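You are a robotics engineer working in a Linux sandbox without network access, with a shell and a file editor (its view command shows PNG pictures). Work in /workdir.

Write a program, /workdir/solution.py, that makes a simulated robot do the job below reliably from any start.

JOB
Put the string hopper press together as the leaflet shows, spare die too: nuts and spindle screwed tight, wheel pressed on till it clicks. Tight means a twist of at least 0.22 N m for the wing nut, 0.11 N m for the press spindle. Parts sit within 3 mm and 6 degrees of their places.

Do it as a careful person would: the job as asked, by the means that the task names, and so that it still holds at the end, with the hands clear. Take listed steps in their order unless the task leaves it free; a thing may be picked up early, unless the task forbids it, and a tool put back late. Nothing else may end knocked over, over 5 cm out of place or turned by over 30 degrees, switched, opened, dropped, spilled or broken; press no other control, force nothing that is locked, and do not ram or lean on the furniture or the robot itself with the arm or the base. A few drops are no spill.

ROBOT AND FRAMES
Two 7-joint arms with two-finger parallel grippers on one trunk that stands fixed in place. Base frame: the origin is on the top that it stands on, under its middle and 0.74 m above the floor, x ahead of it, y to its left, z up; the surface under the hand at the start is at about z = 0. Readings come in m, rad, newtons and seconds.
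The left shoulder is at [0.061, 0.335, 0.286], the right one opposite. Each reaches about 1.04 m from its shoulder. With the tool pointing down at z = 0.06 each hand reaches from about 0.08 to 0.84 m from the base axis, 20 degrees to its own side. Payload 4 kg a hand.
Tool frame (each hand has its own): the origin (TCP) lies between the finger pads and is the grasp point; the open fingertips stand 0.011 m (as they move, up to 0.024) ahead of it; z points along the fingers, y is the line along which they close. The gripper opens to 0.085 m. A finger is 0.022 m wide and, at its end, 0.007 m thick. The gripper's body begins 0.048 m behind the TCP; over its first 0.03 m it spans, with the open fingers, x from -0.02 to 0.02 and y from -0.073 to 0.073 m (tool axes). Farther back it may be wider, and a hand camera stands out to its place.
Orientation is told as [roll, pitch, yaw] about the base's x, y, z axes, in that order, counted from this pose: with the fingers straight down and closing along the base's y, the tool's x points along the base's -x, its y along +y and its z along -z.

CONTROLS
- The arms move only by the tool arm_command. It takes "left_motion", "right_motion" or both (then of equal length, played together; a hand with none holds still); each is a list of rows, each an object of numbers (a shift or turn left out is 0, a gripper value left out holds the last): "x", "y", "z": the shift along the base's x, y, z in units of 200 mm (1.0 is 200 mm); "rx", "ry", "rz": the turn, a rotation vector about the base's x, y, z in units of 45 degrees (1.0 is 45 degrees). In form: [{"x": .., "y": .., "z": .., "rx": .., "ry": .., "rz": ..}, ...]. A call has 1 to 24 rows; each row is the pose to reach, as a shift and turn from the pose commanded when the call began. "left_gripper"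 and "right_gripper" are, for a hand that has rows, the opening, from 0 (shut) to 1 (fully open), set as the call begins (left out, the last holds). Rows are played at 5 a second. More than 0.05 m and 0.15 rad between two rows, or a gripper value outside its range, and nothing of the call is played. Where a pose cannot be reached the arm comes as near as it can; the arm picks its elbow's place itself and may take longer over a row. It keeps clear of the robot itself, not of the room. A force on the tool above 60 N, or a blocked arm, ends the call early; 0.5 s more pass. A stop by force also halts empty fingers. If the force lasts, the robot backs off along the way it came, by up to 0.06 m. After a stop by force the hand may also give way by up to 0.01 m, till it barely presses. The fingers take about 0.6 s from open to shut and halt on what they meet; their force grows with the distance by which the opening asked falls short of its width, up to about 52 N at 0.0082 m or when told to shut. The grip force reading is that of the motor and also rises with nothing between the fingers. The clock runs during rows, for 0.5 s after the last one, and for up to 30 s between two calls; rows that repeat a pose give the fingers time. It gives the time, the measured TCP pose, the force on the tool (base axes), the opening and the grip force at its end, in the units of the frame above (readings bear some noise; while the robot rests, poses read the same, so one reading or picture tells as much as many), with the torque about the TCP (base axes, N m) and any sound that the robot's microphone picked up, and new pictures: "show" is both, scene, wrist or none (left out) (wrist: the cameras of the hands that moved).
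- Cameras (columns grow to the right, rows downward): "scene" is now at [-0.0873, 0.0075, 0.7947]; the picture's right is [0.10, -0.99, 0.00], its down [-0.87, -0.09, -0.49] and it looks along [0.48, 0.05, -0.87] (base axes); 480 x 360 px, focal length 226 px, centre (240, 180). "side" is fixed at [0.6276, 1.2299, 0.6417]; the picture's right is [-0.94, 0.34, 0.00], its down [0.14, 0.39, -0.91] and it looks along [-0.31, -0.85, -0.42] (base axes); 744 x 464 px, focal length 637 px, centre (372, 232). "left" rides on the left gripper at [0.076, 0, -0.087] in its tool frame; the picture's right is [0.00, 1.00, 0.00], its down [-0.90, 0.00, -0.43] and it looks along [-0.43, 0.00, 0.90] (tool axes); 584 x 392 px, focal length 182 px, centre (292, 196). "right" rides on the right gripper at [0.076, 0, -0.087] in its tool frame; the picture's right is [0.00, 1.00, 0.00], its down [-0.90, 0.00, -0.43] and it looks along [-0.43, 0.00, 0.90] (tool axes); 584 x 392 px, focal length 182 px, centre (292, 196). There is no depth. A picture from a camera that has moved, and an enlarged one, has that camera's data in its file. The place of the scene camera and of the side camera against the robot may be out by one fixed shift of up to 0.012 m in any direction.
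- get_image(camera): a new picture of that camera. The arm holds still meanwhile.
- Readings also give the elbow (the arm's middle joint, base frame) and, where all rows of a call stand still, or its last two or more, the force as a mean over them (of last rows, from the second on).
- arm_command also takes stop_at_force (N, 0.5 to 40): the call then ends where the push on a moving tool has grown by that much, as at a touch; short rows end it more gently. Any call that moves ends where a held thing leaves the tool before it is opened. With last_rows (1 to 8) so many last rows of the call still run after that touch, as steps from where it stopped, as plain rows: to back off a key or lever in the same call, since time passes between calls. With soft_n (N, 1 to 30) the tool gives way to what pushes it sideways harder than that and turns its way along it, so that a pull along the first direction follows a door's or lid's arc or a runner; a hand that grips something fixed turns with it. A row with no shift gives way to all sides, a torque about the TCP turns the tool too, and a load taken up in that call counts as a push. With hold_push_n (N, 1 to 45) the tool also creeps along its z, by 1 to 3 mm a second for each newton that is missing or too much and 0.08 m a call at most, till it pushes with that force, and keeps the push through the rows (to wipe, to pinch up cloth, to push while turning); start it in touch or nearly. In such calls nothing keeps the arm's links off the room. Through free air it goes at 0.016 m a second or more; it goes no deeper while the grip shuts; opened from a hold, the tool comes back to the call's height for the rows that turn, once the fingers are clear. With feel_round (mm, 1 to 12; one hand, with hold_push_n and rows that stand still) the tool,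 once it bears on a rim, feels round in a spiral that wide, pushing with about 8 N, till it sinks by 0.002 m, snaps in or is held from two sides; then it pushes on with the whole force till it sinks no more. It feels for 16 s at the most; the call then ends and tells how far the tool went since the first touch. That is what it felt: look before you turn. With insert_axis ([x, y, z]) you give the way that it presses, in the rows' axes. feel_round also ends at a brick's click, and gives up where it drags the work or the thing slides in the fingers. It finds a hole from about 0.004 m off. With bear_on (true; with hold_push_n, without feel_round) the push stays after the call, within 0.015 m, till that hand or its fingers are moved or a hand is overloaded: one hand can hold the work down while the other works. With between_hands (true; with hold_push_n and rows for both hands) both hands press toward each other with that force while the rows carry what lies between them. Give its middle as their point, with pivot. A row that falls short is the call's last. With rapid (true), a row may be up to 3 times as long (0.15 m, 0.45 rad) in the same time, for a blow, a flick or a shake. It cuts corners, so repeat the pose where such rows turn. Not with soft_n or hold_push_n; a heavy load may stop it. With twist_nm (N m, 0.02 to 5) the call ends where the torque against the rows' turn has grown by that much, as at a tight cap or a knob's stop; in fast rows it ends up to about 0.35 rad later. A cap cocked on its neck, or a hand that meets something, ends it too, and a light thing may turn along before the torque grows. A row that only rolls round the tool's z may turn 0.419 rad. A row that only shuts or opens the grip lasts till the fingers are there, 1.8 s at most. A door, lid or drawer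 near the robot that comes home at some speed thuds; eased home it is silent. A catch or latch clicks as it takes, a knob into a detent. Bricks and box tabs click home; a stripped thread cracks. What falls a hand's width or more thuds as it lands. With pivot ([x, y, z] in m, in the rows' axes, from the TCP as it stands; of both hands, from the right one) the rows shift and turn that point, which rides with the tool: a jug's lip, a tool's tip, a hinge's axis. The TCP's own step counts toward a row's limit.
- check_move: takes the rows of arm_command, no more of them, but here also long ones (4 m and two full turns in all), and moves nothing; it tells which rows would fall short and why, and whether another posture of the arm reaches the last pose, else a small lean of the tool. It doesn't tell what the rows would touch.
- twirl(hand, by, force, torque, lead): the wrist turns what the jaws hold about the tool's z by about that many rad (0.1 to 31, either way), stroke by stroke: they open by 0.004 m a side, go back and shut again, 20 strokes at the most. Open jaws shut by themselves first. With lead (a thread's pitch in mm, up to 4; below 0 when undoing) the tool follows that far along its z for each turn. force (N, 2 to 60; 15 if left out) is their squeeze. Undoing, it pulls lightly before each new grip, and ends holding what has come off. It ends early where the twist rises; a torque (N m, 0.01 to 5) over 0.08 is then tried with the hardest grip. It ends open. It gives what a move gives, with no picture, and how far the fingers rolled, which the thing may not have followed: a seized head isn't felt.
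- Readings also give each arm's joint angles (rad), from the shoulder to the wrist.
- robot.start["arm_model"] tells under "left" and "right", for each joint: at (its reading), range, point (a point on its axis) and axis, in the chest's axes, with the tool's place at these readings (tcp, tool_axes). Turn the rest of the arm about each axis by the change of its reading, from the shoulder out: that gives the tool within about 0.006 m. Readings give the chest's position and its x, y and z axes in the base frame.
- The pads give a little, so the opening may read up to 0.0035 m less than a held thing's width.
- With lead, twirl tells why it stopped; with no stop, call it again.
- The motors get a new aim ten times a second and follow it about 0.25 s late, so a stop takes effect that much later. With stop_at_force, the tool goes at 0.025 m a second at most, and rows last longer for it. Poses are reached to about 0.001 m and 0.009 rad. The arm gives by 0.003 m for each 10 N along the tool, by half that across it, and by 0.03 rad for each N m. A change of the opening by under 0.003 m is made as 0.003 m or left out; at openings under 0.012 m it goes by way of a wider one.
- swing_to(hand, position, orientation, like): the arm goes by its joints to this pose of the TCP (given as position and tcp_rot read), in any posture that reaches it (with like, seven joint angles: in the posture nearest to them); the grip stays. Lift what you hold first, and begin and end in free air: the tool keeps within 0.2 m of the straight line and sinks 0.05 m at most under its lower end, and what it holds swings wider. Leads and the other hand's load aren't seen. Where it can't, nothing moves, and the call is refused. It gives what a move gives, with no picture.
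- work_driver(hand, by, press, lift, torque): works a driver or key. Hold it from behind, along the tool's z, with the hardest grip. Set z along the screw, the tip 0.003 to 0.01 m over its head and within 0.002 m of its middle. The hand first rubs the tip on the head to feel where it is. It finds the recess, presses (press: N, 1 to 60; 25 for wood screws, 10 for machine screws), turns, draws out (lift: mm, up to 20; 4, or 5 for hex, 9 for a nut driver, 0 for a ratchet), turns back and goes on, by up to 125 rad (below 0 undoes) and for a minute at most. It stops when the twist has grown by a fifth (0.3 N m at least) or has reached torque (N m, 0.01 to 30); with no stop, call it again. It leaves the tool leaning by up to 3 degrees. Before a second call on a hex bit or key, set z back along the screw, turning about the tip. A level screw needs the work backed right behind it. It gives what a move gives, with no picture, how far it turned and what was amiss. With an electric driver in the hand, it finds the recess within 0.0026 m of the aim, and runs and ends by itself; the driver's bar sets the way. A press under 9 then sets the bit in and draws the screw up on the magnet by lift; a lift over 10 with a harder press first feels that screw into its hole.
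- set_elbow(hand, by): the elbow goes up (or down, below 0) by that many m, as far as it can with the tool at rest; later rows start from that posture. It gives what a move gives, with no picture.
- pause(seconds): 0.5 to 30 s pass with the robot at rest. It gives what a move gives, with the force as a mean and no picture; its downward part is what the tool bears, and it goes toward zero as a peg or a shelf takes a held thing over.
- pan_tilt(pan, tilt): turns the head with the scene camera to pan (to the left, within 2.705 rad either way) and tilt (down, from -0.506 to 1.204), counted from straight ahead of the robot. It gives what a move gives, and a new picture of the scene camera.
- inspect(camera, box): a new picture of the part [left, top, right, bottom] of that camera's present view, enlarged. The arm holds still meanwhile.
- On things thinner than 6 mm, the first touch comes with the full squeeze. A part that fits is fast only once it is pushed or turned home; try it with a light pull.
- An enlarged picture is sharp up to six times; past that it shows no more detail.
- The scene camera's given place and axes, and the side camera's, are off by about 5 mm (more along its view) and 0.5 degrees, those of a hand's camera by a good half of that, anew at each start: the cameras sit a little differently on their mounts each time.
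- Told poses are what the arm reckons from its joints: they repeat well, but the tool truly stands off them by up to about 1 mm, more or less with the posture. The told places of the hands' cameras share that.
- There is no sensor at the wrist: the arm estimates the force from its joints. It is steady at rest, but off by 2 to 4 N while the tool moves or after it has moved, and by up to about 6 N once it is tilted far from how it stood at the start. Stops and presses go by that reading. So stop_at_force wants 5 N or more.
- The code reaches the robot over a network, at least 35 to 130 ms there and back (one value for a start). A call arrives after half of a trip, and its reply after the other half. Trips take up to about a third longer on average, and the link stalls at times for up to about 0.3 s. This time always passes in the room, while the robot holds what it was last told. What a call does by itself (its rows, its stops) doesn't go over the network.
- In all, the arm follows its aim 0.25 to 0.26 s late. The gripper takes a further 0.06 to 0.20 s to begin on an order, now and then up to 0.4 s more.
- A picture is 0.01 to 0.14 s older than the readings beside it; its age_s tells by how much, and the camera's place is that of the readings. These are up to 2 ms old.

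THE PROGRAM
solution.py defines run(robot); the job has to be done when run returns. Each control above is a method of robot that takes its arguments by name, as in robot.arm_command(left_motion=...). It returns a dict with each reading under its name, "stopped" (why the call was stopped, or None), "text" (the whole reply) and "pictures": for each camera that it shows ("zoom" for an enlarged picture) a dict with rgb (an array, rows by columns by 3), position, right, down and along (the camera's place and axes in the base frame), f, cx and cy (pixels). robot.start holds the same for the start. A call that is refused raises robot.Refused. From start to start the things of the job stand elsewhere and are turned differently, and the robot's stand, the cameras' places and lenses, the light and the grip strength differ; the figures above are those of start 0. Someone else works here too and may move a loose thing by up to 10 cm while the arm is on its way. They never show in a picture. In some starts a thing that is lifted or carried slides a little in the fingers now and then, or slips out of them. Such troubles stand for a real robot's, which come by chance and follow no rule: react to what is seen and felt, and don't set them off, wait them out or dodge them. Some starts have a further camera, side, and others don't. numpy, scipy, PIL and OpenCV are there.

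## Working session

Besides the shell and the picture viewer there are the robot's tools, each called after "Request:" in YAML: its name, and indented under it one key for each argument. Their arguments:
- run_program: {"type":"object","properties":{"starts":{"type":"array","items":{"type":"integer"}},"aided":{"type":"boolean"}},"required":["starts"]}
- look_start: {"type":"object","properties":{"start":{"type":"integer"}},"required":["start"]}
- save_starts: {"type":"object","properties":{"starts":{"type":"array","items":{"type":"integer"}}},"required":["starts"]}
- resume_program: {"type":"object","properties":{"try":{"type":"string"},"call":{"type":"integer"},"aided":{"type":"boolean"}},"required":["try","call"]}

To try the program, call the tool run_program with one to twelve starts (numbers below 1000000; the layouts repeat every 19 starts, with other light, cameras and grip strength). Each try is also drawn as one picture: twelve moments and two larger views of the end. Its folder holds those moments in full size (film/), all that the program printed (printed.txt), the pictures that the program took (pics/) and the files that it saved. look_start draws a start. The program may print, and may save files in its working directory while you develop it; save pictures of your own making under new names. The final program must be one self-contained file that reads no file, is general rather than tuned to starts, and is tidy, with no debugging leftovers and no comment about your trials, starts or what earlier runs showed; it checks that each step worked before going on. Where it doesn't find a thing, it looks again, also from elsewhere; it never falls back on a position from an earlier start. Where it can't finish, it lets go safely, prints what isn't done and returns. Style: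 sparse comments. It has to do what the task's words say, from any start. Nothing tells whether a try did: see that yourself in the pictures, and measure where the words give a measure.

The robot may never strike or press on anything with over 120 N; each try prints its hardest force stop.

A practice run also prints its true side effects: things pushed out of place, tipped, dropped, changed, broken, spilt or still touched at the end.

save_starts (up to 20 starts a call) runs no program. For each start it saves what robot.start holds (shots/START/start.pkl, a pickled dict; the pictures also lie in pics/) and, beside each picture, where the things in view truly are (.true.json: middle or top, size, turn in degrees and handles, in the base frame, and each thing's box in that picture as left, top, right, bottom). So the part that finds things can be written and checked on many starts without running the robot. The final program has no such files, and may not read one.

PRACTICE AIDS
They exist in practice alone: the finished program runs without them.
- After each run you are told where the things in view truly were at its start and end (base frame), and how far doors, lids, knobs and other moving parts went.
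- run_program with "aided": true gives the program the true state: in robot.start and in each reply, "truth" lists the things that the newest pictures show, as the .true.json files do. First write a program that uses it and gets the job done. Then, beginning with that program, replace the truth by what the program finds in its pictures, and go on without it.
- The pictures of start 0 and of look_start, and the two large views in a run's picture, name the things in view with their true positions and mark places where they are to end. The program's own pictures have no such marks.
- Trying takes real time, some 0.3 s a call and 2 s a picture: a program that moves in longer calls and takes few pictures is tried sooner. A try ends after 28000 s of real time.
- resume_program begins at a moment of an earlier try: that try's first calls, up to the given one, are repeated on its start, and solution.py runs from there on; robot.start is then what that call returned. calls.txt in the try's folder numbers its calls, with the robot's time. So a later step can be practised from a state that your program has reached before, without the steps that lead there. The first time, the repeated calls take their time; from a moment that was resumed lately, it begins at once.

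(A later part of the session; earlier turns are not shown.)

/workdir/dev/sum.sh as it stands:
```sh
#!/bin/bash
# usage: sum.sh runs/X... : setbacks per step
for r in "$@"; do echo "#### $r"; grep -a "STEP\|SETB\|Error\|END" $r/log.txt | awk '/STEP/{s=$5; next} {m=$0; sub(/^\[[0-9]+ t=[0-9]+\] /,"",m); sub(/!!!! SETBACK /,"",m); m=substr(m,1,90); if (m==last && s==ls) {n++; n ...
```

```bash
cd /workdir; cat dev/src/60_cell.py dev/src/70_handling.py
```

```text
# ---------------------------------------------------------------- the cell

def gaze(eye, yaw, lean=15 * DEG):
    """The tool pose that has the camera at eye, looking about straight down."""
    R = turn(yaw * Z) @ turn(lean * Y) @ DOWN
    return frame(np.array(eye) - R @ CAMERA_AT, R)


class Cell:
    """The robot and what it knows of the things round it."""

    def __init__(self, robot):
        self.robot, self.readings = robot, robot.start
        self.arms = [Arm(self, hand) for hand in HANDS]
        self.busy = set(self.arms)
        self.scenery = [Thing(UNEXPLORED, np.eye(4))]
        self.mat = self.socket = self.stand = None
        self.loose, self.fitted, self.clicked = [], [], False
        self.tried, self.misses, self.mirages = Counter(), [], []

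    @property
    def holder(self):
        return next((a for a in self.arms if a.held), None)

    def call(self, control, **arguments):
        try:
            reply = getattr(self.robot, control)(**arguments)
        except self.robot.Refused as refusal:
            raise Refusal(f"{control} was refused: {refusal}") from None
        if "left_position" in reply:
            self.readings = reply
        self.clicked |= bool(re.search(r"heard:.*(snap|click)", reply["text"]))
        return reply

    def obstacles(self, but=None):
        return [t for t in (*self.scenery, self.stand, *self.fitted, *self.loose, *self.mirages) if t is not None and t is not but]

    def reach(self, arm, poses):
        """Swing the arm to the handiest of the tool poses; whether there was one."""
        poses = poses[gap_to(self.obstacles(), carry_balls(poses, hand_balls(arm.opening))) > 0.02]
        best = best_stroke(arm, poses[:, None], np.zeros(len(poses)), arm.joints)
        if best:
            self.swing(arm, best[2], best[1][0])
        return bool(best)

    def swing(self, arm, posture, pose):
        if arm.other in self.busy:
            self.park(arm.other)
        self.busy.add(arm)
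        arm.swing(posture, pose)

    def park(self, arm):
        arm.swing(arm.aside[norm(arm.aside - arm.joints).argmin()])
        self.busy.discard(arm)

    def overview(self, arm, x, y):
        """A picture from above of the strip of table across y, or None."""
        if not self.reach(arm, np.array([gaze((x, y, 0.47), yaw * DEG) for yaw in (90, -90)])):
            return None
        return arm.look(np.array([(x + dx, y + dy, 0) for dx in (-0.28, 0.28) for dy in (-0.17, 0.17)]), 0)

    def survey(self, x=0.33, y=0.0):
        left, right = self.arms
        stops = [(right, -0.43), (right, -0.25), (right, -0.07), (left, 0.47), (left, 0.29), (left, 0.11)]
        views = [self.overview(arm, x, y + across) for arm, across in stops]
        return [v for v in views if v]

    def turning_views(self, arm):
        """Pictures of the stand from above with the hand turned three ways."""
        over = self.stand.pose[:3, 3] + 0.25 * Z
        poses = np.array([frame(over, turn(a * Z) @ DOWN) for a in np.arange(24) * np.pi / 12])
        _, cost, q = arm.rate(poses[:, None], arm.joints)
        cost = np.where(np.abs(q[..., 6]) > 1.5, cost, np.inf)
        i, j = np.unravel_index(cost.argmin(), cost.shape)
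        self.swing(arm, arm.links.follow(q[i, j][None], poses[i])[0][0], poses[i])
        way = -np.sign(arm.wrist)
        views = [arm.look(self.stand.points, 0.015)]
        for rise in (0.07, -0.07):
            arm.check(arm.roll(2 * way))
            arm.check(arm.step(rise * Z))
            views.append(arm.look(self.stand.points, 0.015))
        return views

    def on_bench(self, points):
        return (np.abs(carry(inverse(self.mat.pose), points)[:, :2]) < [0.36, 0.67]).all(1)

    def before_leaflet(self, points):
        return points[carry(inverse(self.mat.pose), points)[:, 0] < 0.18]

    def take_stock(self, shift=0.0):
        """Find the mat, the stand and the parts, and calibrate the hands' cameras."""
        views = self.survey(0.33 + shift, shift)
        self.mat = find_plate(MAT, "blue", views, MAT_TOP)
        self.stand = find_plate(STAND, "red", views, 0.028, self.before_leaflet)
        for arm in self.arms[::1 if self.arms[0] in self.busy else -1]:
            self.stand = calibrate(arm, self.stand, self.turning_views(arm))
        self.mat = fit(self.mat, views, spread((3, 3, 0), (0, 0, 0.3)), [self.stand]).thing
        self.socket = Thing(SOCKET, self.mat.pose @ frame(np.array(SOCKET_AT) * MM))
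        self.scenery = [self.mat, self.socket, *(Thing(s, self.mat.pose) for s in (FIXTURES, LEAFLET, WALL))]
        self.update(views, self.on_bench)

    def free_height(self, part):
        """How far a part has to rise before it can be swung about."""
        over_stand = (np.abs(carry(inverse(self.stand.pose), part.middle)[:2]) < STAND.box[1, :2] + 0.02).all()
        return max((OVER_POSTS if over_stand else LIFT) - part.points[:, 2].min(), 0)

    def missing(self):
        have = [t.shape for t in (*self.loose, *self.fitted, *(a.held for a in self.arms if a.held))]
        return [shape for shape, count in KIT.items() for _ in range(count - have.count(shape))]

    def update(self, views, within, any_way=False):
        """Bring the loose parts in a region up to date with the views."""
        for part in [p for p in self.loose if within(p.middle[None])[0]]:
            seen = refine(part, views, self.obstacles(part))
            if seen.count > 30 and seen.score > LIKELY:
                part.pose = seen.thing.pose
            elif seen.count > 30:
                self.loose.remove(part)
        known = [t for t in self.obstacles() if t.shape is not WALL]
        for found in find_parts(self.missing(), views, known, within, any_way):
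            if found.thing.shape in self.missing():
                self.loose.append(found.thing)

    def doubt(self, part):
        """Note that a close look did not bear a part out. What keeps being seen only from afar is a mirage."""
        self.misses.append(part.middle)
        if (norm(np.array(self.misses) - part.middle) < 0.025).sum() >= 3:
            self.loose.remove(part)
            self.mirages.append(part)

    def review(self, spot, radius=0.16):
        """Look again, from two sides, at what lies round the spot."""
        ring = np.array([spot * [1, 1, 0] + radius * heading(a) for a in np.arange(8) * np.pi / 4])
        arm, views = self.arms[int(spot[1] < 0)], []
        arm.jaws(FULL_OPENING)
        for side in (-0.05, 0.05):
            eye = (np.clip(spot[0], 0.2, 0.5), spot[1] + side, 0.4)
            if self.reach(arm, np.array([gaze(eye, yaw * DEG) for yaw in range(0, 360, 30)])):
                views.append(arm.look(ring))
        if views:
            self.update(views, lambda p: self.on_bench(p) & (norm((p - spot)[:, :2]) < radius), any_way=True)

    def search(self, shape, attempt):
        """Survey the whole bench again for a shape, from other places than before."""
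        for arm in self.arms:
            arm.jaws(FULL_OPENING)
        shift = 0.06 * heading(2.4 * attempt)
        self.update(self.survey(0.3 + shift[0], self.mat.pose[1, 3] + shift[1]), self.on_bench, any_way=True)
        if not any(part.shape is shape for part in self.loose):
            self.misses, self.mirages = [], []

    def refind_stand(self):
        """Look for the stand from high above, with a hand that is free."""
        arm, middle = next(a for a in self.arms if not a.held), self.stand.middle
        poses = [np.array([gaze((np.clip(middle[0], 0.25, 0.4), middle[1] + side, 0.5), yaw * DEG) for yaw in (90, -90)]) for side in (-0.08, 0.08)]
        ring = np.array([middle * [1, 1, 0] + 0.26 * heading(a) for a in np.arange(8) * np.pi / 4])
        views = [arm.look(ring, 0) for T in poses if self.reach(arm, T)]
        fits = [fit(self.stand, views, spread((4, 4, 1), (0, 0, 2)), self.obstacles(self.stand), reach=0.012)]
        if fits[0].score < SURE:
            fits.append(fit(find_plate(STAND, "red", views, 0.028, self.before_leaflet), views, spread((1, 1, 0.5), (0, 0, 0.3))))
        self.move_stand(max(fits, key=lambda f: f.score).thing.pose)

    def move_stand(self, pose):
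        change = pose @ inverse(self.stand.pose)
        for thing in (self.stand, *self.fitted):
            thing.pose = change @ thing.pose


# ---------------------------------------------------------------- handling

def nearest(poses, T):
    """The pose that is turned least from T."""
    return poses[np.einsum("nij,ij->n", poses[:, :3, :3], T[:3, :3]).argmax()]


def sight_loose(arm, part):
    seen = refine(part, [arm.look(part.points, 0.012)], arm.cell.obstacles(part))
    if seen.score < 0.27 or norm(seen.thing.middle - part.middle) > 0.012:
        arm.cell.doubt(part)
        raise Astray(part, "is not where it was seen")
    part.pose = seen.thing.pose


def sight_held(arm, below=0.0):
    """Measure how the part lies between the fingers; the view, which also takes in so much below the part."""
    part, T = arm.held, arm.tool
    views = [arm.look(np.r_[part.points, part.points - below * Z])]
    about_pads = T[:3, :3], part.middle - carry(T, 0.014 * Z)
    seen = fit(part, views, spread((2, 0.7, 2), (1, 3, 1), *about_pads), reach=6 * MM)
    if seen.score < SURE:
        wide = fit(part, views, spread((5, 1, 5), (4, 10, 4), *about_pads), reach=0.018, rounds=4)
        seen = wide if wide.score > seen.score + 0.03 else seen
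    if seen.score < 0.3:
        raise Astray(part, "is not in the hand")
    part.pose = seen.thing.pose
    arm.grip = inverse(arm.tool) @ part.pose
    return views[0]


def sight_stand(arm):
    """See that the stand is still there. One view may be a little out, so small changes are taken in part only."""
    cell, stand = arm.cell, arm.cell.stand
    others = cell.obstacles(stand) + ([arm.held] if arm.held else [])
    seen = fit(stand, [arm.look(stand.points)], spread((2, 2, 0.5), (0, 0, 0.7)), others)
    if seen.count > 100 and seen.score < 0.22:
        raise Astray(stand, "is not where it was seen")
    if seen.count > 300:
        shift, rot = (seen.thing.middle - stand.middle) * [1, 1, 0], rotvec(seen.thing.pose[:3, :3] @ stand.pose[:3, :3].T)
        cell.move_stand(twisted(stand.pose, (0.3 if norm(shift) < 3.5 * MM else 0.8) * np.r_[shift, rot], stand.middle))


def grasp(arm, grip, goal):
    """Shut the fingers on the part with the tool at goal; whether they met it."""
    arm.settle(goal)
    arm.jaws(0)
    if not max(grip.width - grip.play, 0.002) < arm.opening < grip.width + 0.0035:
        return False
    arm.grip = inverse(arm.tool) @ goal @ inverse(grip.shut)
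    return True


def take(plan):
    part, arm, goal, grip = plan.part, plan.arm, plan.pick, plan.grip
    arm.cell.tried[arm, grip] += 1
    arm.jaws(plan.opening)
    arm.cell.swing(arm, plan.posture, backed(goal, STANDOFF))
    for back in (0.02, 0):
        sight_loose(arm, part)
        goal = nearest(part.pose @ part.shape.alike(720) @ grip.pose, goal)
        if clearance(arm.cell.obstacles(part), goal, plan.opening) < -1.2 * MM:
            raise Setback(f"the {part.shape.name} needs another grip as it now lies")
        arm.approach(backed(goal, back))
    if not grasp(arm, grip, goal):
        arm.jaws(plan.opening)
        raise Astray(part, "was not caught by the fingers")
    arm.cell.loose.remove(part)
    arm.held, arm.rested = part, part.pose[:3, :3]
    arm.check(arm.step(max(LIFT, arm.cell.free_height(part)) * Z))


def hand_over(giver, meeting):
    cell, part, taker, grip = giver.cell, giver.held, giver.other, meeting.grip
    cell.swing(giver, meeting.postures[0], meeting.poses[0])
    sight_held(giver)
    goal = backed(nearest(part.pose @ part.shape.alike(720) @ grip.pose, meeting.poses[1]), -HANDS_DISAGREE)
    taker.jaws(grip.width + 0.014)
    cell.busy.add(taker)
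    taker.swing(meeting.postures[1], backed(goal, APART))
    idle, width = taker, grip.width
    try:
        taker.check(taker.move(backed(goal, 0.03)))
        taker.approach(goal)
        if not grasp(taker, grip, goal):
            raise Setback(f"the other hand missed the {part.shape.name}")
        giver.held, taker.held, taker.rested = None, part, np.eye(3)
        idle, width = giver, giver.opening
    finally:
        idle.jaws(release_opening(width + 0.002))
        idle.move(backed(idle.tool, APART))
    sight_held(taker)


def stroke_to(arm, place):
    """The best stroke (see best_stroke) with which the arm can set what it holds in the place, or None."""
    strokes, costs = place_strokes(arm.held.shape, inverse(arm.grip), arm.opening, place, arm.cell.obstacles(), held=True)
    return best_stroke(arm, strokes, costs, arm.joints)


def lookouts(arm, T):
    """Tool poses near T that show more of the stand than T does, the best first."""
    cell = arm.cell
    offsets = [r * heading(a) + 0.015 * Z for r in (0.05, 0.09) for a in np.arange(8) * np.pi / 4]
    poses = [shifted(T, offset) for offset in offsets]
    gains = np.array([arm.share_seen(pose, cell.stand.points) for pose in poses]) - arm.share_seen(T, cell.stand.points)
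    gains[gap_to(cell.obstacles(), carry_balls(np.array(poses), arm.balls)) < 0.015] = 0
    return [poses[i] for i in np.argsort(-gains)[:5] if gains[i] > 0.15]


def go_over(arm, place):
    """Swing the held part to high above its place; the seat that it is to take, and the height to let it go at."""
    cell, part = arm.cell, arm.held
    _, stroke, posture = stroke_to(arm, place)
    first, end = stroke[0], stroke[1] @ arm.grip
    for pose in lookouts(arm, first) if place.on_stand else ():
        if (other := arm.posture(np.r_[[pose], stroke])) is not None:
            first, posture = pose, other
            break
    cell.swing(arm, posture, first)
    if place.on_stand:
        sight_stand(arm)
    seat = nearest(place.seats(part.shape, 720), end)
    return seat, max(end[2, 3] - seat[2, 3], 0)


def bring(arm, place):
    """Hold the part just over its place; the tool pose at which it is to be let go."""
    cell, part = arm.cell, arm.held
    seat, early = go_over(arm, place)

    def aim(height):
        return shifted(nearest(place.seats(part.shape, 720), seat), height * Z) @ inverse(arm.grip)

    arm.check(arm.move(aim(place.top)))
    if place.top > place.rise + HOVER + 2 * MM:
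        arm.approach(aim(place.rise + HOVER))
    for _ in range(3):
        view = sight_held(arm, HOVER + 0.01)
        if place.host.shape not in (MAT, STAND):
            seen = fit(place.host, [view], spread((0.8, 0.8, 0.3), 0), cell.obstacles(place.host) + [part], reach=3 * MM)
            if seen.score > 0.35 and seen.count > 60:
                place.host.pose = seen.thing.pose
        before = part.points
        arm.settle(aim(place.rise + HOVER))
        if norm(part.points - before).max() < 3 * MM:
            break
    return aim(early)


def lower(arm, end, near_enough):
    """Push the part down to where it is let go, feeling round for the hole if it catches on a rim."""
    for _ in range(3):
        arm.step((end[2, 3] - arm.tool[2, 3] - 1 * MM) * Z, stop_at_force=10)
        if arm.tool[2, 3] < end[2, 3] + near_enough:
            return
        arm.command([{}], hold_push_n=10, feel_round=4, insert_axis=[0, 0, -1])
    raise Setback(f"the {arm.held.shape.name} does not go down into its place")


def withdraw(arm):
    arm.check(arm.move(backed(arm.tool, STANDOFF), stop_at_force=12))


def let_go(arm, width):
    arm.held = None
    arm.jaws(release_opening(width + 0.002))
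    withdraw(arm)


def put(arm, place):
    """Set the held part in its place; it is loose until it has been checked."""
    part, width = arm.held, arm.opening
    end = bring(arm, place)
    seat = nearest(place.seats(part.shape, 720), part.pose)
    try:
        lower(arm, end, (10 if place.host.shape is MAT else 2.5) * MM)
    except Astray:
        pass  # What slips out this low may well have dropped into its place.
    part.pose = seat
    arm.cell.loose.append(part)
    let_go(arm, width)


def set_down(arm):
    """Put what the arm holds on the mat, if it can be as it lay before; at worst, on whatever is below."""
    cell, part = arm.cell, arm.held
    places = (Place(cell.mat, spot, slack=0.02, attitude=attitude)
              for attitude in (arm.rested, DOWN @ arm.grip[:3, :3]) for spot in free_spots(cell, part, cell.obstacles()))
    if best := next(filter(None, (stroke_to(arm, place) for place in places)), None):
        cell.swing(arm, best[2], best[1][0])
    arm.step(-part.points[:, 2].min() * Z, stop_at_force=7)
    cell.loose.append(part)
    let_go(arm, arm.opening)


def hover(cell, part, opening):
    """Bring the handier hand, pointing down, over a part on the stand; the arm."""
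    top = part.pose[:3, 3] + part.shape.height * Z
    high = np.r_[top[:2], max(top[2] + STANDOFF, OVER_POSTS + 0.04)]
    strokes = np.array([[frame(p, turn(a * Z) @ DOWN) for p in (high, high - STANDOFF * Z)] for a in np.arange(24) * np.pi / 12])
    costs = 10 * (0.04 - gap_to(cell.obstacles(), carry_balls(strokes[:, 0], hand_balls(opening))))
    options = [(best, arm) for arm in cell.arms if (best := best_stroke(arm, strokes, costs, arm.joints))]
    if not options:
        raise Setback(f"the {part.shape.name} is out of reach")
    (_, stroke, posture), arm = min(options, key=lambda o: o[0][0])
    arm.jaws(opening)
    cell.swing(arm, posture, stroke[0])
    return arm


def sight_upright(arm, part, tilt):
    """Fit a part that stands on the press about where it is believed to be; a nut may have turned."""
    view, others = arm.look(part.points, 0.012), arm.cell.obstacles(part)
    freedom = spread((1.5, 1.5, 1.2), (tilt, tilt, {NUT: 8, WHEEL: 4}.get(part.shape, 0)))
    guesses = [Thing(part.shape, part.pose @ spin(a * DEG)) for a in (range(0, 180, 20) if part.shape is NUT else [0])]
    return max((fit(guess, [view], freedom, others) for guess in guesses), key=lambda f: f.score)


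def sits_right(arm, part, least_score):
    seen = sight_upright(arm, part, 2)
    return seen.score > least_score and norm(seen.thing.middle - part.middle) < 3.5 * MM and angle_between(seen.thing.axis, Z) < 4 * DEG
```

Request:
run_program:
  starts: [47,49,51,52,54,56,57,58,59,60,61,62]

```text
start 47: the program ran to its end; ended at 1276 s after 628 calls; force stops 0; side effects: none; picture: runs/039_start47/film.png
truly, at the start (base frame, m): press stand middle [0.324, 0.016, 0.101], turned -95.0 degrees; steel catch dish middle [0.485, 0.438, 0.018], turned -93.0 degrees; short spacer middle [0.092, 0.215, 0.02], turned 81.0 degrees; long spacer middle [0.167, 0.401, 0.05], turned -150.0 degrees; short spacer middle [0.25, 0.454, 0.03], turned 12.0 degrees; long spacer middle [0.211, 0.178, 0.05], turned 163.0 degrees; barrel bracket middle [0.423, -0.269, 0.028], turned -90.0 degrees; brass noodle die middle [0.161, 0.303, 0.019], turned -136.0 degrees; copper star die middle [0.29, 0.356, 0.019], turned -90.0 degrees; brass barrel middle [0.377, 0.302, 0.041], turned -90.0 degrees; wooden piston middle [0.335, 0.193, 0.036], turned 8.0 degrees; top bridge middle [0.333, -0.269, 0.03], turned -90.0 degrees; wing nut middle [0.148, -0.335, 0.019], turned -156.0 degrees; wing nut middle [0.092, -0.112, 0.009], turned 53.0 degrees; press spindle middle [0.151, 0.09, 0.025], turned 112.0 degrees; black hand wheel middle [0.251, -0.224, 0.019], turned 71.0 degrees
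truly, at the end (base frame, m): press stand middle [0.324, 0.016, 0.101], turned -95.0 degrees; steel catch dish middle [0.354, 0.014, 0.038], turned -168.0 degrees; short spacer middle [0.347, -0.066, 0.048], turned -14.0 degrees; long spacer middle [0.348, -0.067, 0.12], turned -170.0 degrees; short spacer middle [0.36, 0.093, 0.048], turned -113.0 degrees; long spacer middle [0.36, 0.093, 0.12], turned 132.0 degrees; barrel bracket middle [0.354, 0.013, 0.074], turned -95.0 degrees; brass noodle die middle [0.354, 0.013, 0.077], turned -135.0 degrees; copper star die middle [0.279, 0.08, 0.037], turned -175.0 degrees; brass barrel middle [0.355, 0.012, 0.103], turned -134.0 degrees; wooden piston middle [0.355, 0.012, 0.124], turned -28.0 degrees; top bridge middle [0.354, 0.013, 0.168], turned -95.0 degrees; wing nut middle [0.347, -0.067, 0.187], turned 41.0 degrees; wing nut middle [0.36, 0.093, 0.187], turned 88.0 degrees; press spindle middle [0.354, 0.013, 0.184], turned 148.0 degrees; black hand wheel middle [0.354, 0.013, 0.213], turned 103.0 degrees

start 49: the program ran to its end; ended at 1315 s after 628 calls; force stops 0; side effects: none; picture: runs/039_start49/film.png
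truly, at the start (base frame, m): press stand middle [0.392, -0.194, 0.101], turned -13.0 degrees; steel catch dish middle [0.505, 0.167, 0.02], turned 163.0 degrees; short spacer middle [0.253, 0.139, 0.03], turned -132.0 degrees; long spacer middle [0.291, 0.299, 0.05], turned 11.0 degrees; short spacer middle [0.157, -0.015, 0.02], turned -36.0 degrees; long spacer middle [0.202, -0.174, 0.05], turned -38.0 degrees; barrel bracket middle [0.475, -0.425, 0.028], turned -90.0 degrees; brass noodle die middle [0.173, 0.167, 0.015], turned -145.0 degrees; copper star die middle [0.386, 0.179, 0.019], turned 176.0 degrees; brass barrel middle [0.36, 0.382, 0.025], turned 0.0 degrees; wooden piston middle [0.442, 0.053, 0.036], turned 47.0 degrees; top bridge middle [0.385, -0.425, 0.03], turned -90.0 degrees; wing nut middle [0.256, -0.411, 0.019], turned 11.0 degrees; wing nut middle [0.148, -0.232, 0.009], turned -157.0 degrees; press spindle middle [0.214, -0.467, 0.025], turned -176.0 degrees; black hand wheel middle [0.176, -0.322, 0.016], turned -103.0 degrees
truly, at the end (base frame, m): press stand middle [0.392, -0.195, 0.101], turned -13.0 degrees; steel catch dish middle [0.398, -0.165, 0.038], turned 157.0 degrees; short spacer middle [0.477, -0.183, 0.048], turned -77.0 degrees; long spacer middle [0.477, -0.183, 0.12], turned -155.0 degrees; short spacer middle [0.32, -0.147, 0.048], turned -16.0 degrees; long spacer middle [0.32, -0.148, 0.12], turned -35.0 degrees; barrel bracket middle [0.399, -0.166, 0.074], turned -13.0 degrees; brass noodle die middle [0.4, -0.166, 0.077], turned 97.0 degrees; copper star die middle [0.322, -0.23, 0.037], turned 92.0 degrees; brass barrel middle [0.4, -0.166, 0.103], turned -133.0 degrees; wooden piston middle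 [0.401, -0.166, 0.124], turned 35.0 degrees; top bridge middle [0.399, -0.165, 0.168], turned -13.0 degrees; wing nut middle [0.477, -0.183, 0.187], turned 1.0 degrees; wing nut middle [0.321, -0.148, 0.187], turned -74.0 degrees; press spindle middle [0.399, -0.165, 0.184], turned 43.0 degrees; black hand wheel middle [0.399, -0.165, 0.213], turned -61.0 degrees

start 51: the program ran to its end; ended at 1246 s after 621 calls; force stops 0; side effects: none; picture: runs/039_start51/film.png
truly, at the start (base frame, m): press stand middle [0.319, 0.067, 0.101], turned -159.0 degrees; steel catch dish middle [0.536, 0.436, 0.019], turned 177.0 degrees; short spacer middle [0.172, 0.312, 0.02], turned 90.0 degrees; long spacer middle [0.287, 0.288, 0.05], turned -173.0 degrees; short spacer middle [0.258, 0.214, 0.03], turned 178.0 degrees; long spacer middle [0.146, 0.062, 0.04], turned 173.0 degrees; barrel bracket middle [0.475, -0.225, 0.028], turned -90.0 degrees; brass noodle die middle [0.156, 0.402, 0.009], turned -123.0 degrees; copper star die middle [0.378, 0.388, 0.019], turned 151.0 degrees; brass barrel middle [0.465, 0.325, 0.041], turned -90.0 degrees; wooden piston middle [0.376, 0.258, 0.036], turned 122.0 degrees; top bridge middle [0.385, -0.225, 0.03], turned -90.0 degrees; wing nut middle [0.242, -0.21, 0.019], turned 18.0 degrees; wing nut middle [0.29, -0.094, 0.019], turned 56.0 degrees; press spindle middle [0.25, -0.259, 0.025], turned 33.0 degrees; black hand wheel middle [0.171, -0.142, 0.015], turned 21.0 degrees
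truly, at the end (base frame, m): press stand middle [0.319, 0.067, 0.101], turned -159.0 degrees; steel catch dish middle [0.328, 0.04, 0.038], turned 126.0 degrees; short spacer middle [0.254, 0.01, 0.048], turned 126.0 degrees; long spacer middle [0.254, 0.011, 0.12], turned 178.0 degrees; short spacer middle [0.404, 0.067, 0.048], turned 149.0 degrees; long spacer middle [0.404, 0.068, 0.12], turned 153.0 degrees; barrel bracket middle [0.329, 0.039, 0.074], turned 20.0 degrees; brass noodle die middle [0.329, 0.039, 0.077], turned -107.0 degrees; copper star die middle [0.357, 0.135, 0.037], turned 133.0 degrees; brass barrel middle [0.33, 0.039, 0.103], turned -134.0 degrees; wooden piston middle [0.331, 0.039, 0.124], turned 78.0 degrees; top bridge middle [0.329, 0.039, 0.168], turned 20.0 degrees; wing nut middle [0.255, 0.011, 0.187], turned -57.0 degrees; wing nut middle [0.404, 0.067, 0.187], turned 55.0 degrees; press spindle middle [0.329, 0.039, 0.184], turned 91.0 degrees; black hand wheel middle [0.329, 0.039, 0.213], turned 48.0 degrees

start 52: the program ran to its end; ended at 1270 s after 608 calls; force stops 0; side effects: none; picture: runs/039_start52/film.png
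truly, at the start (base frame, m): press stand middle [0.36, -0.035, 0.101], turned -90.0 degrees; steel catch dish middle [0.467, 0.385, 0.02], turned 67.0 degrees; short spacer middle [0.152, 0.035, 0.01], turned 85.0 degrees; long spacer middle [0.246, 0.297, 0.05], turned 160.0 degrees; short spacer middle [0.246, -0.207, 0.03], turned -4.0 degrees; long spacer middle [0.221, -0.095, 0.05], turned -32.0 degrees; barrel bracket middle [0.475, -0.325, 0.028], turned -90.0 degrees; brass noodle die middle [0.17, 0.314, 0.015], turned 164.0 degrees; copper star die middle [0.33, 0.409, 0.018], turned -63.0 degrees; brass barrel middle [0.465, 0.225, 0.041], turned -90.0 degrees; wooden piston middle [0.353, 0.183, 0.036], turned 105.0 degrees; top bridge middle [0.385, -0.325, 0.03], turned -90.0 degrees; wing nut middle [0.196, -0.212, 0.019], turned -180.0 degrees; wing nut middle [0.282, -0.28, 0.019], turned 30.0 degrees; press spindle middle [0.186, -0.125, 0.015], turned 97.0 degrees; black hand wheel middle [0.258, -0.404, 0.019], turned -158.0 degrees
truly, at the end (base frame, m): press stand middle [0.36, -0.035, 0.101], turned -90.0 degrees; steel catch dish middle [0.39, -0.034, 0.038], turned 3.0 degrees; short spacer middle [0.39, -0.115, 0.048], turned 77.0 degrees; long spacer middle [0.389, 0.046, 0.12], turned 109.0 degrees; short spacer middle [0.39, 0.045, 0.048], turned 15.0 degrees; long spacer middle [0.39, -0.115, 0.12], turned -37.0 degrees; barrel bracket middle [0.39, -0.035, 0.074], turned -90.0 degrees; brass noodle die middle [0.39, -0.035, 0.077], turned -174.0 degrees; copper star die middle [0.31, 0.025, 0.037], turned -81.0 degrees; brass barrel middle [0.39, -0.034, 0.103], turned -121.0 degrees; wooden piston middle [0.389, -0.034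, 0.124], turned 60.0 degrees; top bridge middle [0.39, -0.035, 0.168], turned -90.0 degrees; wing nut middle [0.39, 0.045, 0.187], turned 76.0 degrees; wing nut middle [0.39, -0.115, 0.187], turned -27.0 degrees; press spindle middle [0.39, -0.035, 0.184], turned -146.0 degrees; black hand wheel middle [0.39, -0.035, 0.213], turned -152.0 degrees

start 54: the program ran to its end; ended at 1230 s after 627 calls; force stops 0; side effects: none; picture: runs/039_start54/film.png
truly, at the start (base frame, m): press stand middle [0.375, 0.062, 0.101], turned 93.0 degrees; steel catch dish middle [0.542, 0.373, 0.018], turned 125.0 degrees; short spacer middle [0.193, 0.392, 0.03], turned 98.0 degrees; long spacer middle [0.301, 0.345, 0.05], turned 83.0 degrees; short spacer middle [0.239, 0.027, 0.03], turned -127.0 degrees; long spacer middle [0.155, 0.345, 0.04], turned -45.0 degrees; barrel bracket middle [0.475, -0.225, 0.028], turned -90.0 degrees; brass noodle die middle [0.206, 0.486, 0.019], turned 20.0 degrees; copper star die middle [0.512, 0.52, 0.015], turned 102.0 degrees; brass barrel middle [0.382, 0.328, 0.041], turned 97.0 degrees; wooden piston middle [0.339, 0.237, 0.036], turned -110.0 degrees; top bridge middle [0.385, -0.225, 0.03], turned -90.0 degrees; wing nut middle [0.273, -0.327, 0.019], turned 172.0 degrees; wing nut middle [0.14, 0.006, 0.009], turned -86.0 degrees; press spindle middle [0.277, -0.277, 0.025], turned 34.0 degrees; black hand wheel middle [0.144, -0.107, 0.009], turned -53.0 degrees
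truly, at the end (base frame, m): press stand middle [0.375, 0.062, 0.101], turned 93.0 degrees; steel catch dish middle [0.345, 0.061, 0.038], turned 123.0 degrees; short spacer middle [0.341, 0.14, 0.048], turned -45.0 degrees; long spacer middle [0.349, -0.02, 0.12], turned -6.0 degrees; short spacer middle [0.349, -0.02, 0.048], turned -150.0 degrees; long spacer middle [0.341, 0.139, 0.12], turned -133.0 degrees; barrel bracket middle [0.345, 0.06, 0.074], turned -87.0 degrees; brass noodle die middle [0.344, 0.06, 0.077], turned -138.0 degrees; copper star die middle [0.428, 0.005, 0.037], turned 23.0 degrees; brass barrel middle [0.345, 0.059, 0.103], turned 44.0 degrees; wooden piston middle [0.345, 0.059, 0.124], turned -173.0 degrees; top bridge middle [0.345, 0.06, 0.168], turned -87.0 degrees; wing nut middle [0.349, -0.02, 0.187], turned 82.0 degrees; wing nut middle [0.341, 0.14, 0.187], turned -52.0 degrees; press spindle middle [0.345, 0.06, 0.184], turned -58.0 degrees; black hand wheel middle [0.345, 0.06, 0.213], turned -15.0 degrees

start 56: the program ran to its end; ended at 1542 s after 730 calls; force stops 0; side effects: none; picture: runs/039_start56/film.png
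truly, at the start (base frame, m): press stand middle [0.282, -0.046, 0.101], turned 173.0 degrees; steel catch dish middle [0.415, 0.375, 0.02], turned 11.0 degrees; short spacer middle [0.167, 0.113, 0.03], turned 158.0 degrees; long spacer middle [0.117, 0.225, 0.04], turned -45.0 degrees; short spacer middle [0.254, 0.231, 0.03], turned -92.0 degrees; long spacer middle [0.124, -0.01, 0.04], turned -97.0 degrees; barrel bracket middle [0.425, -0.275, 0.028], turned -90.0 degrees; brass noodle die middle [0.162, 0.357, 0.019], turned 118.0 degrees; copper star die middle [0.285, 0.328, 0.019], turned 27.0 degrees; brass barrel middle [0.446, 0.274, 0.041], turned -5.0 degrees; wooden piston middle [0.402, 0.178, 0.036], turned 167.0 degrees; top bridge middle [0.335, -0.275, 0.03], turned -90.0 degrees; wing nut middle [0.147, -0.287, 0.019], turned -107.0 degrees; wing nut middle [0.189, -0.204, 0.019], turned -27.0 degrees; press spindle middle [0.125, -0.192, 0.015], turned -35.0 degrees; black hand wheel middle [0.27, -0.225, 0.019], turned -16.0 degrees
truly, at the end (base frame, m): press stand middle [0.282, -0.046, 0.101], turned 173.0 degrees; steel catch dish middle [0.278, -0.075, 0.038], turned -32.0 degrees; short spacer middle [0.358, -0.085, 0.048], turned -164.0 degrees; long spacer middle [0.198, -0.067, 0.12], turned -34.0 degrees; short spacer middle [0.199, -0.066, 0.048], turned -88.0 degrees; long spacer middle [0.358, -0.085, 0.12], turned -79.0 degrees; barrel bracket middle [0.278, -0.076, 0.074], turned -7.0 degrees; brass noodle die middle [0.278, -0.076, 0.077], turned 111.0 degrees; copper star die middle [0.346, -0.003, 0.037], turned -32.0 degrees; brass barrel middle [0.278, -0.076, 0.103], turned -2.0 degrees; wooden piston middle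 [0.279, -0.076, 0.124], turned 111.0 degrees; top bridge middle [0.277, -0.076, 0.168], turned -7.0 degrees; wing nut middle [0.199, -0.066, 0.187], turned 51.0 degrees; wing nut middle [0.357, -0.085, 0.187], turned -109.0 degrees; press spindle middle [0.277, -0.076, 0.184], turned -38.0 degrees; black hand wheel middle [0.277, -0.076, 0.213], turned -10.0 degrees

start 57: the program ran to its end; ended at 1451 s after 717 calls; force stops 0; side effects: none; picture: runs/039_start57/film.png
truly, at the start (base frame, m): press stand middle [0.31, 0.015, 0.101], turned -90.0 degrees; steel catch dish middle [0.464, 0.447, 0.02], turned -99.0 degrees; short spacer middle [0.098, 0.084, 0.01], turned 82.0 degrees; long spacer middle [0.18, 0.269, 0.05], turned 3.0 degrees; short spacer middle [0.235, 0.442, 0.03], turned -13.0 degrees; long spacer middle [0.088, -0.067, 0.01], turned -91.0 degrees; barrel bracket middle [0.425, -0.275, 0.028], turned -90.0 degrees; brass noodle die middle [0.169, 0.406, 0.019], turned 12.0 degrees; copper star die middle [0.307, 0.408, 0.019], turned -132.0 degrees; brass barrel middle [0.56, 0.32, 0.025], turned -92.0 degrees; wooden piston middle [0.331, 0.22, 0.036], turned 171.0 degrees; top bridge middle [0.335, -0.275, 0.03], turned -90.0 degrees; wing nut middle [0.215, -0.369, 0.019], turned -102.0 degrees; wing nut middle [0.233, -0.131, 0.019], turned -81.0 degrees; press spindle middle [0.167, 0.012, 0.025], turned 21.0 degrees; black hand wheel middle [0.122, -0.213, 0.015], turned 163.0 degrees
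truly, at the end (base frame, m): press stand middle [0.31, 0.015, 0.101], turned -90.0 degrees; steel catch dish middle [0.34, 0.016, 0.038], turned -155.0 degrees; short spacer middle [0.339, 0.095, 0.048], turned 68.0 degrees; long spacer middle [0.34, 0.095, 0.12], turned -13.0 degrees; short spacer middle [0.339, -0.066, 0.048], turned 28.0 degrees; long spacer middle [0.339, -0.065, 0.12], turned -114.0 degrees; barrel bracket middle [0.339, 0.015, 0.074], turned -90.0 degrees; brass noodle die middle [0.34, 0.015, 0.077], turned 23.0 degrees; copper star die middle [0.26, 0.074, 0.037], turned 169.0 degrees; brass barrel middle [0.34, 0.015, 0.103], turned -110.0 degrees; wooden piston middle [0.34, 0.014, 0.124], turned 161.0 degrees; top bridge middle [0.339, 0.015, 0.168], turned -90.0 degrees; wing nut middle [0.34, 0.095, 0.187], turned -52.0 degrees; wing nut middle [0.34, -0.065, 0.187], turned 12.0 degrees; press spindle middle [0.339, 0.015, 0.184], turned 98.0 degrees; black hand wheel middle [0.339, 0.015, 0.213], turned -167.0 degrees

start 58: the program ran to its end; ended at 1273 s after 612 calls; force stops 0; side effects: none; picture: runs/039_start58/film.png
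truly, at the start (base frame, m): press stand middle [0.36, -0.035, 0.101], turned -90.0 degrees; steel catch dish middle [0.495, 0.349, 0.02], turned 100.0 degrees; short spacer middle [0.175, 0.154, 0.02], turned -145.0 degrees; long spacer middle [0.174, 0.361, 0.04], turned -146.0 degrees; short spacer middle [0.251, 0.349, 0.03], turned -160.0 degrees; long spacer middle [0.204, -0.023, 0.05], turned -154.0 degrees; barrel bracket middle [0.475, -0.325, 0.028], turned -90.0 degrees; brass noodle die middle [0.162, 0.292, 0.009], turned -87.0 degrees; copper star die middle [0.338, 0.368, 0.019], turned 146.0 degrees; brass barrel middle [0.428, 0.236, 0.041], turned 112.0 degrees; wooden piston middle [0.4, 0.161, 0.036], turned 89.0 degrees; top bridge middle [0.385, -0.325, 0.03], turned -90.0 degrees; wing nut middle [0.148, -0.223, 0.009], turned -19.0 degrees; wing nut middle [0.167, -0.169, 0.009], turned 60.0 degrees; press spindle middle [0.312, -0.422, 0.025], turned -23.0 degrees; black hand wheel middle [0.241, -0.34, 0.019], turned -52.0 degrees
truly, at the end (base frame, m): press stand middle [0.36, -0.035, 0.101], turned -90.0 degrees; steel catch dish middle [0.39, -0.034, 0.038], turned 51.0 degrees; short spacer middle [0.39, -0.115, 0.048], turned 151.0 degrees; long spacer middle [0.389, -0.115, 0.12], turned -166.0 degrees; short spacer middle [0.39, 0.046, 0.048], turned 74.0 degrees; long spacer middle [0.39, 0.045, 0.12], turned -161.0 degrees; barrel bracket middle [0.39, -0.035, 0.074], turned -90.0 degrees; brass noodle die middle [0.39, -0.034, 0.077], turned -107.0 degrees; copper star die middle [0.311, 0.025, 0.037], turned 91.0 degrees; brass barrel middle [0.39, -0.035, 0.103], turned 81.0 degrees; wooden piston middle [0.39,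 -0.034, 0.124], turned 78.0 degrees; top bridge middle [0.39, -0.035, 0.168], turned -90.0 degrees; wing nut middle [0.39, 0.045, 0.187], turned -49.0 degrees; wing nut middle [0.39, -0.115, 0.187], turned 52.0 degrees; press spindle middle [0.39, -0.035, 0.184], turned -35.0 degrees; black hand wheel middle [0.39, -0.035, 0.213], turned -22.0 degrees

start 59: the program ran to its end; ended at 754 s after 408 calls; force stops 0; side effects: none; picture: runs/039_start59/film.png
truly, at the start (base frame, m): press stand middle [0.36, -0.035, 0.101], turned -90.0 degrees; steel catch dish middle [0.533, 0.375, 0.02], turned 56.0 degrees; short spacer middle [0.269, 0.329, 0.03], turned 72.0 degrees; long spacer middle [0.223, 0.328, 0.05], turned -178.0 degrees; short spacer middle [0.233, -0.029, 0.03], turned 53.0 degrees; long spacer middle [0.216, 0.286, 0.05], turned 62.0 degrees; barrel bracket middle [0.475, -0.325, 0.028], turned -90.0 degrees; brass noodle die middle [0.147, 0.097, 0.009], turned -171.0 degrees; copper star die middle [0.355, 0.326, 0.019], turned 69.0 degrees; brass barrel middle [0.485, 0.239, 0.041], turned -64.0 degrees; wooden piston middle [0.395, 0.137, 0.036], turned -117.0 degrees; top bridge middle [0.385, -0.325, 0.03], turned -90.0 degrees; wing nut middle [0.235, -0.258, 0.019], turned -23.0 degrees; wing nut middle [0.321, -0.39, 0.019], turned 31.0 degrees; press spindle middle [0.304, -0.286, 0.025], turned 5.0 degrees; black hand wheel middle [0.182, -0.148, 0.017], turned 71.0 degrees
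truly, at the end (base frame, m): press stand middle [0.36, -0.035, 0.101], turned -90.0 degrees; steel catch dish middle [0.39, -0.034, 0.04], turned -16.0 degrees; short spacer middle [0.39, 0.046, 0.048], turned -26.0 degrees; long spacer middle [0.223, 0.328, 0.05], turned -178.0 degrees; short spacer middle [0.39, -0.115, 0.048], turned 28.0 degrees; long spacer middle [0.216, 0.286, 0.05], turned 62.0 degrees; barrel bracket middle [0.375, -0.032, 0.062], turned -101.0 degrees; brass noodle die middle [0.147, 0.097, 0.009], turned -171.0 degrees; copper star die middle [0.31, 0.025, 0.037], turned 40.0 degrees; brass barrel middle [0.485, 0.239, 0.041], turned -64.0 degrees; wooden piston middle [0.395, 0.137, 0.036], turned -117.0 degrees; top bridge middle [0.385, -0.325, 0.03], turned -90.0 degrees; wing nut middle [0.235, -0.258, 0.019], turned -23.0 degrees; wing nut middle [0.321, -0.39, 0.019], turned 31.0 degrees; press spindle middle [0.304, -0.286, 0.025], turned 5.0 degrees; black hand wheel middle [0.182, -0.148, 0.017], turned 71.0 degrees
Stopped: the barrel bracket was not found. Not done: barrel bracket, noodle die, barrel, piston, long spacer, long spacer, top bridge, wing nut, wing nut, press spindle, hand wheel.

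start 60: the program ran to its end; ended at 1394 s after 730 calls; force stops 0; side effects: none; picture: runs/039_start60/film.png
truly, at the start (base frame, m): press stand middle [0.395, 0.032, 0.101], turned 103.0 degrees; steel catch dish middle [0.448, 0.471, 0.02], turned 103.0 degrees; short spacer middle [0.291, 0.198, 0.03], turned 167.0 degrees; long spacer middle [0.195, 0.156, 0.05], turned -121.0 degrees; short spacer middle [0.245, 0.145, 0.03], turned 73.0 degrees; long spacer middle [0.149, 0.088, 0.01], turned 91.0 degrees; barrel bracket middle [0.475, -0.225, 0.028], turned -90.0 degrees; brass noodle die middle [0.16, 0.381, 0.009], turned -40.0 degrees; copper star die middle [0.367, 0.358, 0.019], turned -147.0 degrees; brass barrel middle [0.492, 0.308, 0.041], turned 101.0 degrees; wooden piston middle [0.387, 0.235, 0.036], turned -78.0 degrees; top bridge middle [0.385, -0.225, 0.03], turned -90.0 degrees; wing nut middle [0.184, 0.004, 0.009], turned 49.0 degrees; wing nut middle [0.224, -0.298, 0.019], turned -1.0 degrees; press spindle middle [0.168, -0.225, 0.015], turned 90.0 degrees; black hand wheel middle [0.316, -0.282, 0.019], turned -132.0 degrees
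truly, at the end (base frame, m): press stand middle [0.396, 0.032, 0.101], turned 103.0 degrees; steel catch dish middle [0.367, 0.027, 0.038], turned 69.0 degrees; short spacer middle [0.384, -0.052, 0.048], turned -178.0 degrees; long spacer middle [0.384, -0.052, 0.12], turned -153.0 degrees; short spacer middle [0.349, 0.104, 0.048], turned 40.0 degrees; long spacer middle [0.349, 0.104, 0.12], turned 105.0 degrees; barrel bracket middle [0.366, 0.026, 0.074], turned -78.0 degrees; brass noodle die middle [0.366, 0.027, 0.077], turned -49.0 degrees; copper star die middle [0.458, -0.016, 0.037], turned -124.0 degrees; brass barrel middle [0.366, 0.026, 0.103], turned 64.0 degrees; wooden piston middle [0.365, 0.025, 0.124], turned -110.0 degrees; top bridge middle [0.367, 0.026, 0.168], turned -78.0 degrees; wing nut middle [0.349, 0.104, 0.187], turned 95.0 degrees; wing nut middle [0.384, -0.052, 0.187], turned -125.0 degrees; press spindle middle [0.367, 0.026, 0.184], turned -160.0 degrees; black hand wheel middle [0.367, 0.026, 0.213], turned -10.0 degrees

start 61: the program ran to its end; ended at 1395 s after 675 calls; force stops 0; side effects: none; picture: runs/039_start61/film.png
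truly, at the start (base frame, m): press stand middle [0.389, 0.047, 0.101], turned 75.0 degrees; steel catch dish middle [0.516, 0.469, 0.02], turned 176.0 degrees; short spacer middle [0.289, 0.36, 0.03], turned 40.0 degrees; long spacer middle [0.227, 0.347, 0.05], turned 54.0 degrees; short spacer middle [0.226, 0.184, 0.03], turned -69.0 degrees; long spacer middle [0.161, 0.387, 0.04], turned -134.0 degrees; barrel bracket middle [0.475, -0.225, 0.028], turned -90.0 degrees; brass noodle die middle [0.234, 0.432, 0.019], turned -15.0 degrees; copper star die middle [0.366, 0.427, 0.019], turned 89.0 degrees; brass barrel middle [0.465, 0.325, 0.041], turned -90.0 degrees; wooden piston middle [0.386, 0.253, 0.036], turned -116.0 degrees; top bridge middle [0.385, -0.225, 0.03], turned -90.0 degrees; wing nut middle [0.193, 0.125, 0.019], turned -166.0 degrees; wing nut middle [0.201, -0.171, 0.019], turned 95.0 degrees; press spindle middle [0.24, -0.005, 0.025], turned 62.0 degrees; black hand wheel middle [0.231, -0.296, 0.019], turned 116.0 degrees
truly, at the end (base frame, m): press stand middle [0.389, 0.047, 0.101], turned 74.0 degrees; steel catch dish middle [0.36, 0.056, 0.038], turned 112.0 degrees; short spacer middle [0.338, -0.022, 0.048], turned -100.0 degrees; long spacer middle [0.338, -0.022, 0.12], turned -57.0 degrees; short spacer middle [0.38, 0.132, 0.048], turned -80.0 degrees; long spacer middle [0.381, 0.132, 0.12], turned 105.0 degrees; barrel bracket middle [0.359, 0.056, 0.074], turned -106.0 degrees; brass noodle die middle [0.359, 0.055, 0.077], turned -107.0 degrees; copper star die middle [0.42, -0.025, 0.037], turned 47.0 degrees; brass barrel middle [0.36, 0.055, 0.103], turned -156.0 degrees; wooden piston middle [0.36, 0.055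, 0.124], turned -152.0 degrees; top bridge middle [0.36, 0.054, 0.168], turned -106.0 degrees; wing nut middle [0.381, 0.132, 0.187], turned 62.0 degrees; wing nut middle [0.338, -0.022, 0.187], turned 79.0 degrees; press spindle middle [0.36, 0.054, 0.184], turned -157.0 degrees; black hand wheel middle [0.36, 0.054, 0.213], turned -168.0 degrees

start 62: the program ran to its end; ended at 1263 s after 645 calls; force stops 0; side effects: none; picture: runs/039_start62/film.png
truly, at the start (base frame, m): press stand middle [0.322, 0.027, 0.101], turned 94.0 degrees; steel catch dish middle [0.411, 0.518, 0.017], turned 31.0 degrees; short spacer middle [0.097, 0.451, 0.01], turned -83.0 degrees; long spacer middle [0.177, 0.19, 0.05], turned 45.0 degrees; short spacer middle [0.117, 0.252, 0.02], turned -131.0 degrees; long spacer middle [0.162, 0.009, 0.05], turned 148.0 degrees; barrel bracket middle [0.425, -0.225, 0.028], turned -90.0 degrees; brass noodle die middle [0.157, 0.392, 0.019], turned -16.0 degrees; copper star die middle [0.419, 0.331, 0.019], turned -173.0 degrees; brass barrel middle [0.332, 0.315, 0.041], turned -79.0 degrees; wooden piston middle [0.401, 0.222, 0.036], turned -157.0 degrees; top bridge middle [0.335, -0.225, 0.03], turned -90.0 degrees; wing nut middle [0.197, 0.072, 0.019], turned 94.0 degrees; wing nut middle [0.112, 0.081, 0.009], turned 19.0 degrees; press spindle middle [0.095, -0.139, 0.015], turned 24.0 degrees; black hand wheel middle [0.192, -0.241, 0.019], turned -62.0 degrees
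truly, at the end (base frame, m): press stand middle [0.322, 0.027, 0.101], turned 94.0 degrees; steel catch dish middle [0.292, 0.024, 0.038], turned 172.0 degrees; short spacer middle [0.287, 0.104, 0.048], turned 92.0 degrees; long spacer middle [0.287, 0.104, 0.12], turned 22.0 degrees; short spacer middle [0.297, -0.056, 0.048], turned 34.0 degrees; long spacer middle [0.297, -0.055, 0.12], turned 106.0 degrees; barrel bracket middle [0.291, 0.025, 0.074], turned -86.0 degrees; brass noodle die middle [0.292, 0.024, 0.077], turned 15.0 degrees; copper star die middle [0.375, -0.03, 0.037], turned 161.0 degrees; brass barrel middle [0.291, 0.024, 0.103], turned -115.0 degrees; wooden piston middle [0.291, 0.025, 0.124], turned 166.0 degrees; top bridge middle [0.292, 0.025, 0.168], turned -86.0 degrees; wing nut middle [0.298, -0.055, 0.187], turned 162.0 degrees; wing nut middle [0.286, 0.104, 0.187], turned 17.0 degrees; press spindle middle [0.292, 0.025, 0.184], turned 40.0 degrees; black hand wheel middle [0.292, 0.025, 0.213], turned -29.0 degrees
```

```bash
cd /workdir; dev/sum.sh runs/039_* 2>&1 | cut -c1-220
```

```text
#### runs/039_start47
  [298 step 11 swing_to was refused: it found no way there; nothing moved
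  [419 step 12 the wing nut needs another grip as it now lies
     x2
  [559 step 13 swing_to was refused: it found no way there; nothing moved
  [628 step 14 END
#### runs/039_start49
  [151 step 4 the barrel bracket does not go down into its place
  [198 step 6 swing_to was refused: it found no way there; nothing moved
  [306 step 11 the wing nut needs another grip as it now lies
  [436 step 12 swing_to was refused: it found no way there; nothing moved
     x3
  [547 step 13 the press spindle is not where it was seen
  [564 step 13 swing_to was refused: it found no way there; nothing moved
  [628 step 14 END
#### runs/039_start51
  [71 step 1 swing_to was refused: it found no way there; nothing moved
  [421 step 12 something is in the right hand's way
  [621 step 14 END
#### runs/039_start52
  [45 step 0 swing_to was refused: it found no way there; nothing moved
  [608 step 14 END
#### runs/039_start54
  [428 step 12 swing_to was refused: it found no way there; nothing moved
     x3
  [543 step 13 the press spindle is not where it was seen
  [627 step 14 END
#### runs/039_start56
  [173 step 6 swing_to was refused: it found no way there; nothing moved
  [424 step 12 the wing nut needs another grip as it now lies
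     x2
  [496 step 12 swing_to was refused: it found no way there; nothing moved
     x2
  [514 step 12 no clear way for the right arm
  [515 step 12 swing_to was refused: it found no way there; nothing moved
     x2
  [519 step 12 no clear way for the right arm
     x4
  [625 step 13 the press spindle is not where it was seen
  [649 step 13 no clear way for the left arm
     x2
  [730 step 14 END
#### runs/039_start57
  [93 step 2 the short spacer slipped out of the fingers
  [214 step 6 swing_to was refused: it found no way there; nothing moved
  [292 step 9 swing_to was refused: it found no way there; nothing moved
  [295 step 9 the long spacer slipped out of the fingers
  [309 step 9 swing_to was refused: it found no way there; nothing moved
  [348 step 11 the wing nut is not where it was seen
  [369 step 11 swing_to was refused: it found no way there; nothing moved
  [483 step 12 no clear way for the left arm
  [611 step 13 the press spindle is not where it was seen
     x2
  [717 step 14 END
#### runs/039_start58
  [185 step 6 swing_to was refused: it found no way there; nothing moved
  [520 step 13 the press spindle is not where it was seen
  [612 step 14 END
#### runs/039_start59
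  [150 step 4 the barrel bracket does not sit in its place
  [160 step 4 the barrel bracket was not found
     x15
  [408 step 4 END
#### runs/039_start60
  [439 step 12 the wing nut is not where it was seen
  [452 step 12 the wing nut needs another grip as it now lies
     x2
  [513 step 12 swing_to was refused: it found no way there; nothing moved
  [629 step 13 something is in the right hand's way
  [730 step 14 END
#### runs/039_start61
  [535 step 13 the press spindle is not where it was seen
  [565 step 13 the press spindle needs another grip as it now lies
  [589 step 13 the press spindle is not where it was seen
  [675 step 14 END
#### runs/039_start62
  [112 step 3 no clear way for the left arm
  [313 step 11 swing_to was refused: it found no way there; nothing moved
  [444 step 12 the wing nut needs another grip as it now lies
  [569 step 13 no clear way for the left arm
  [645 step 14 END
```

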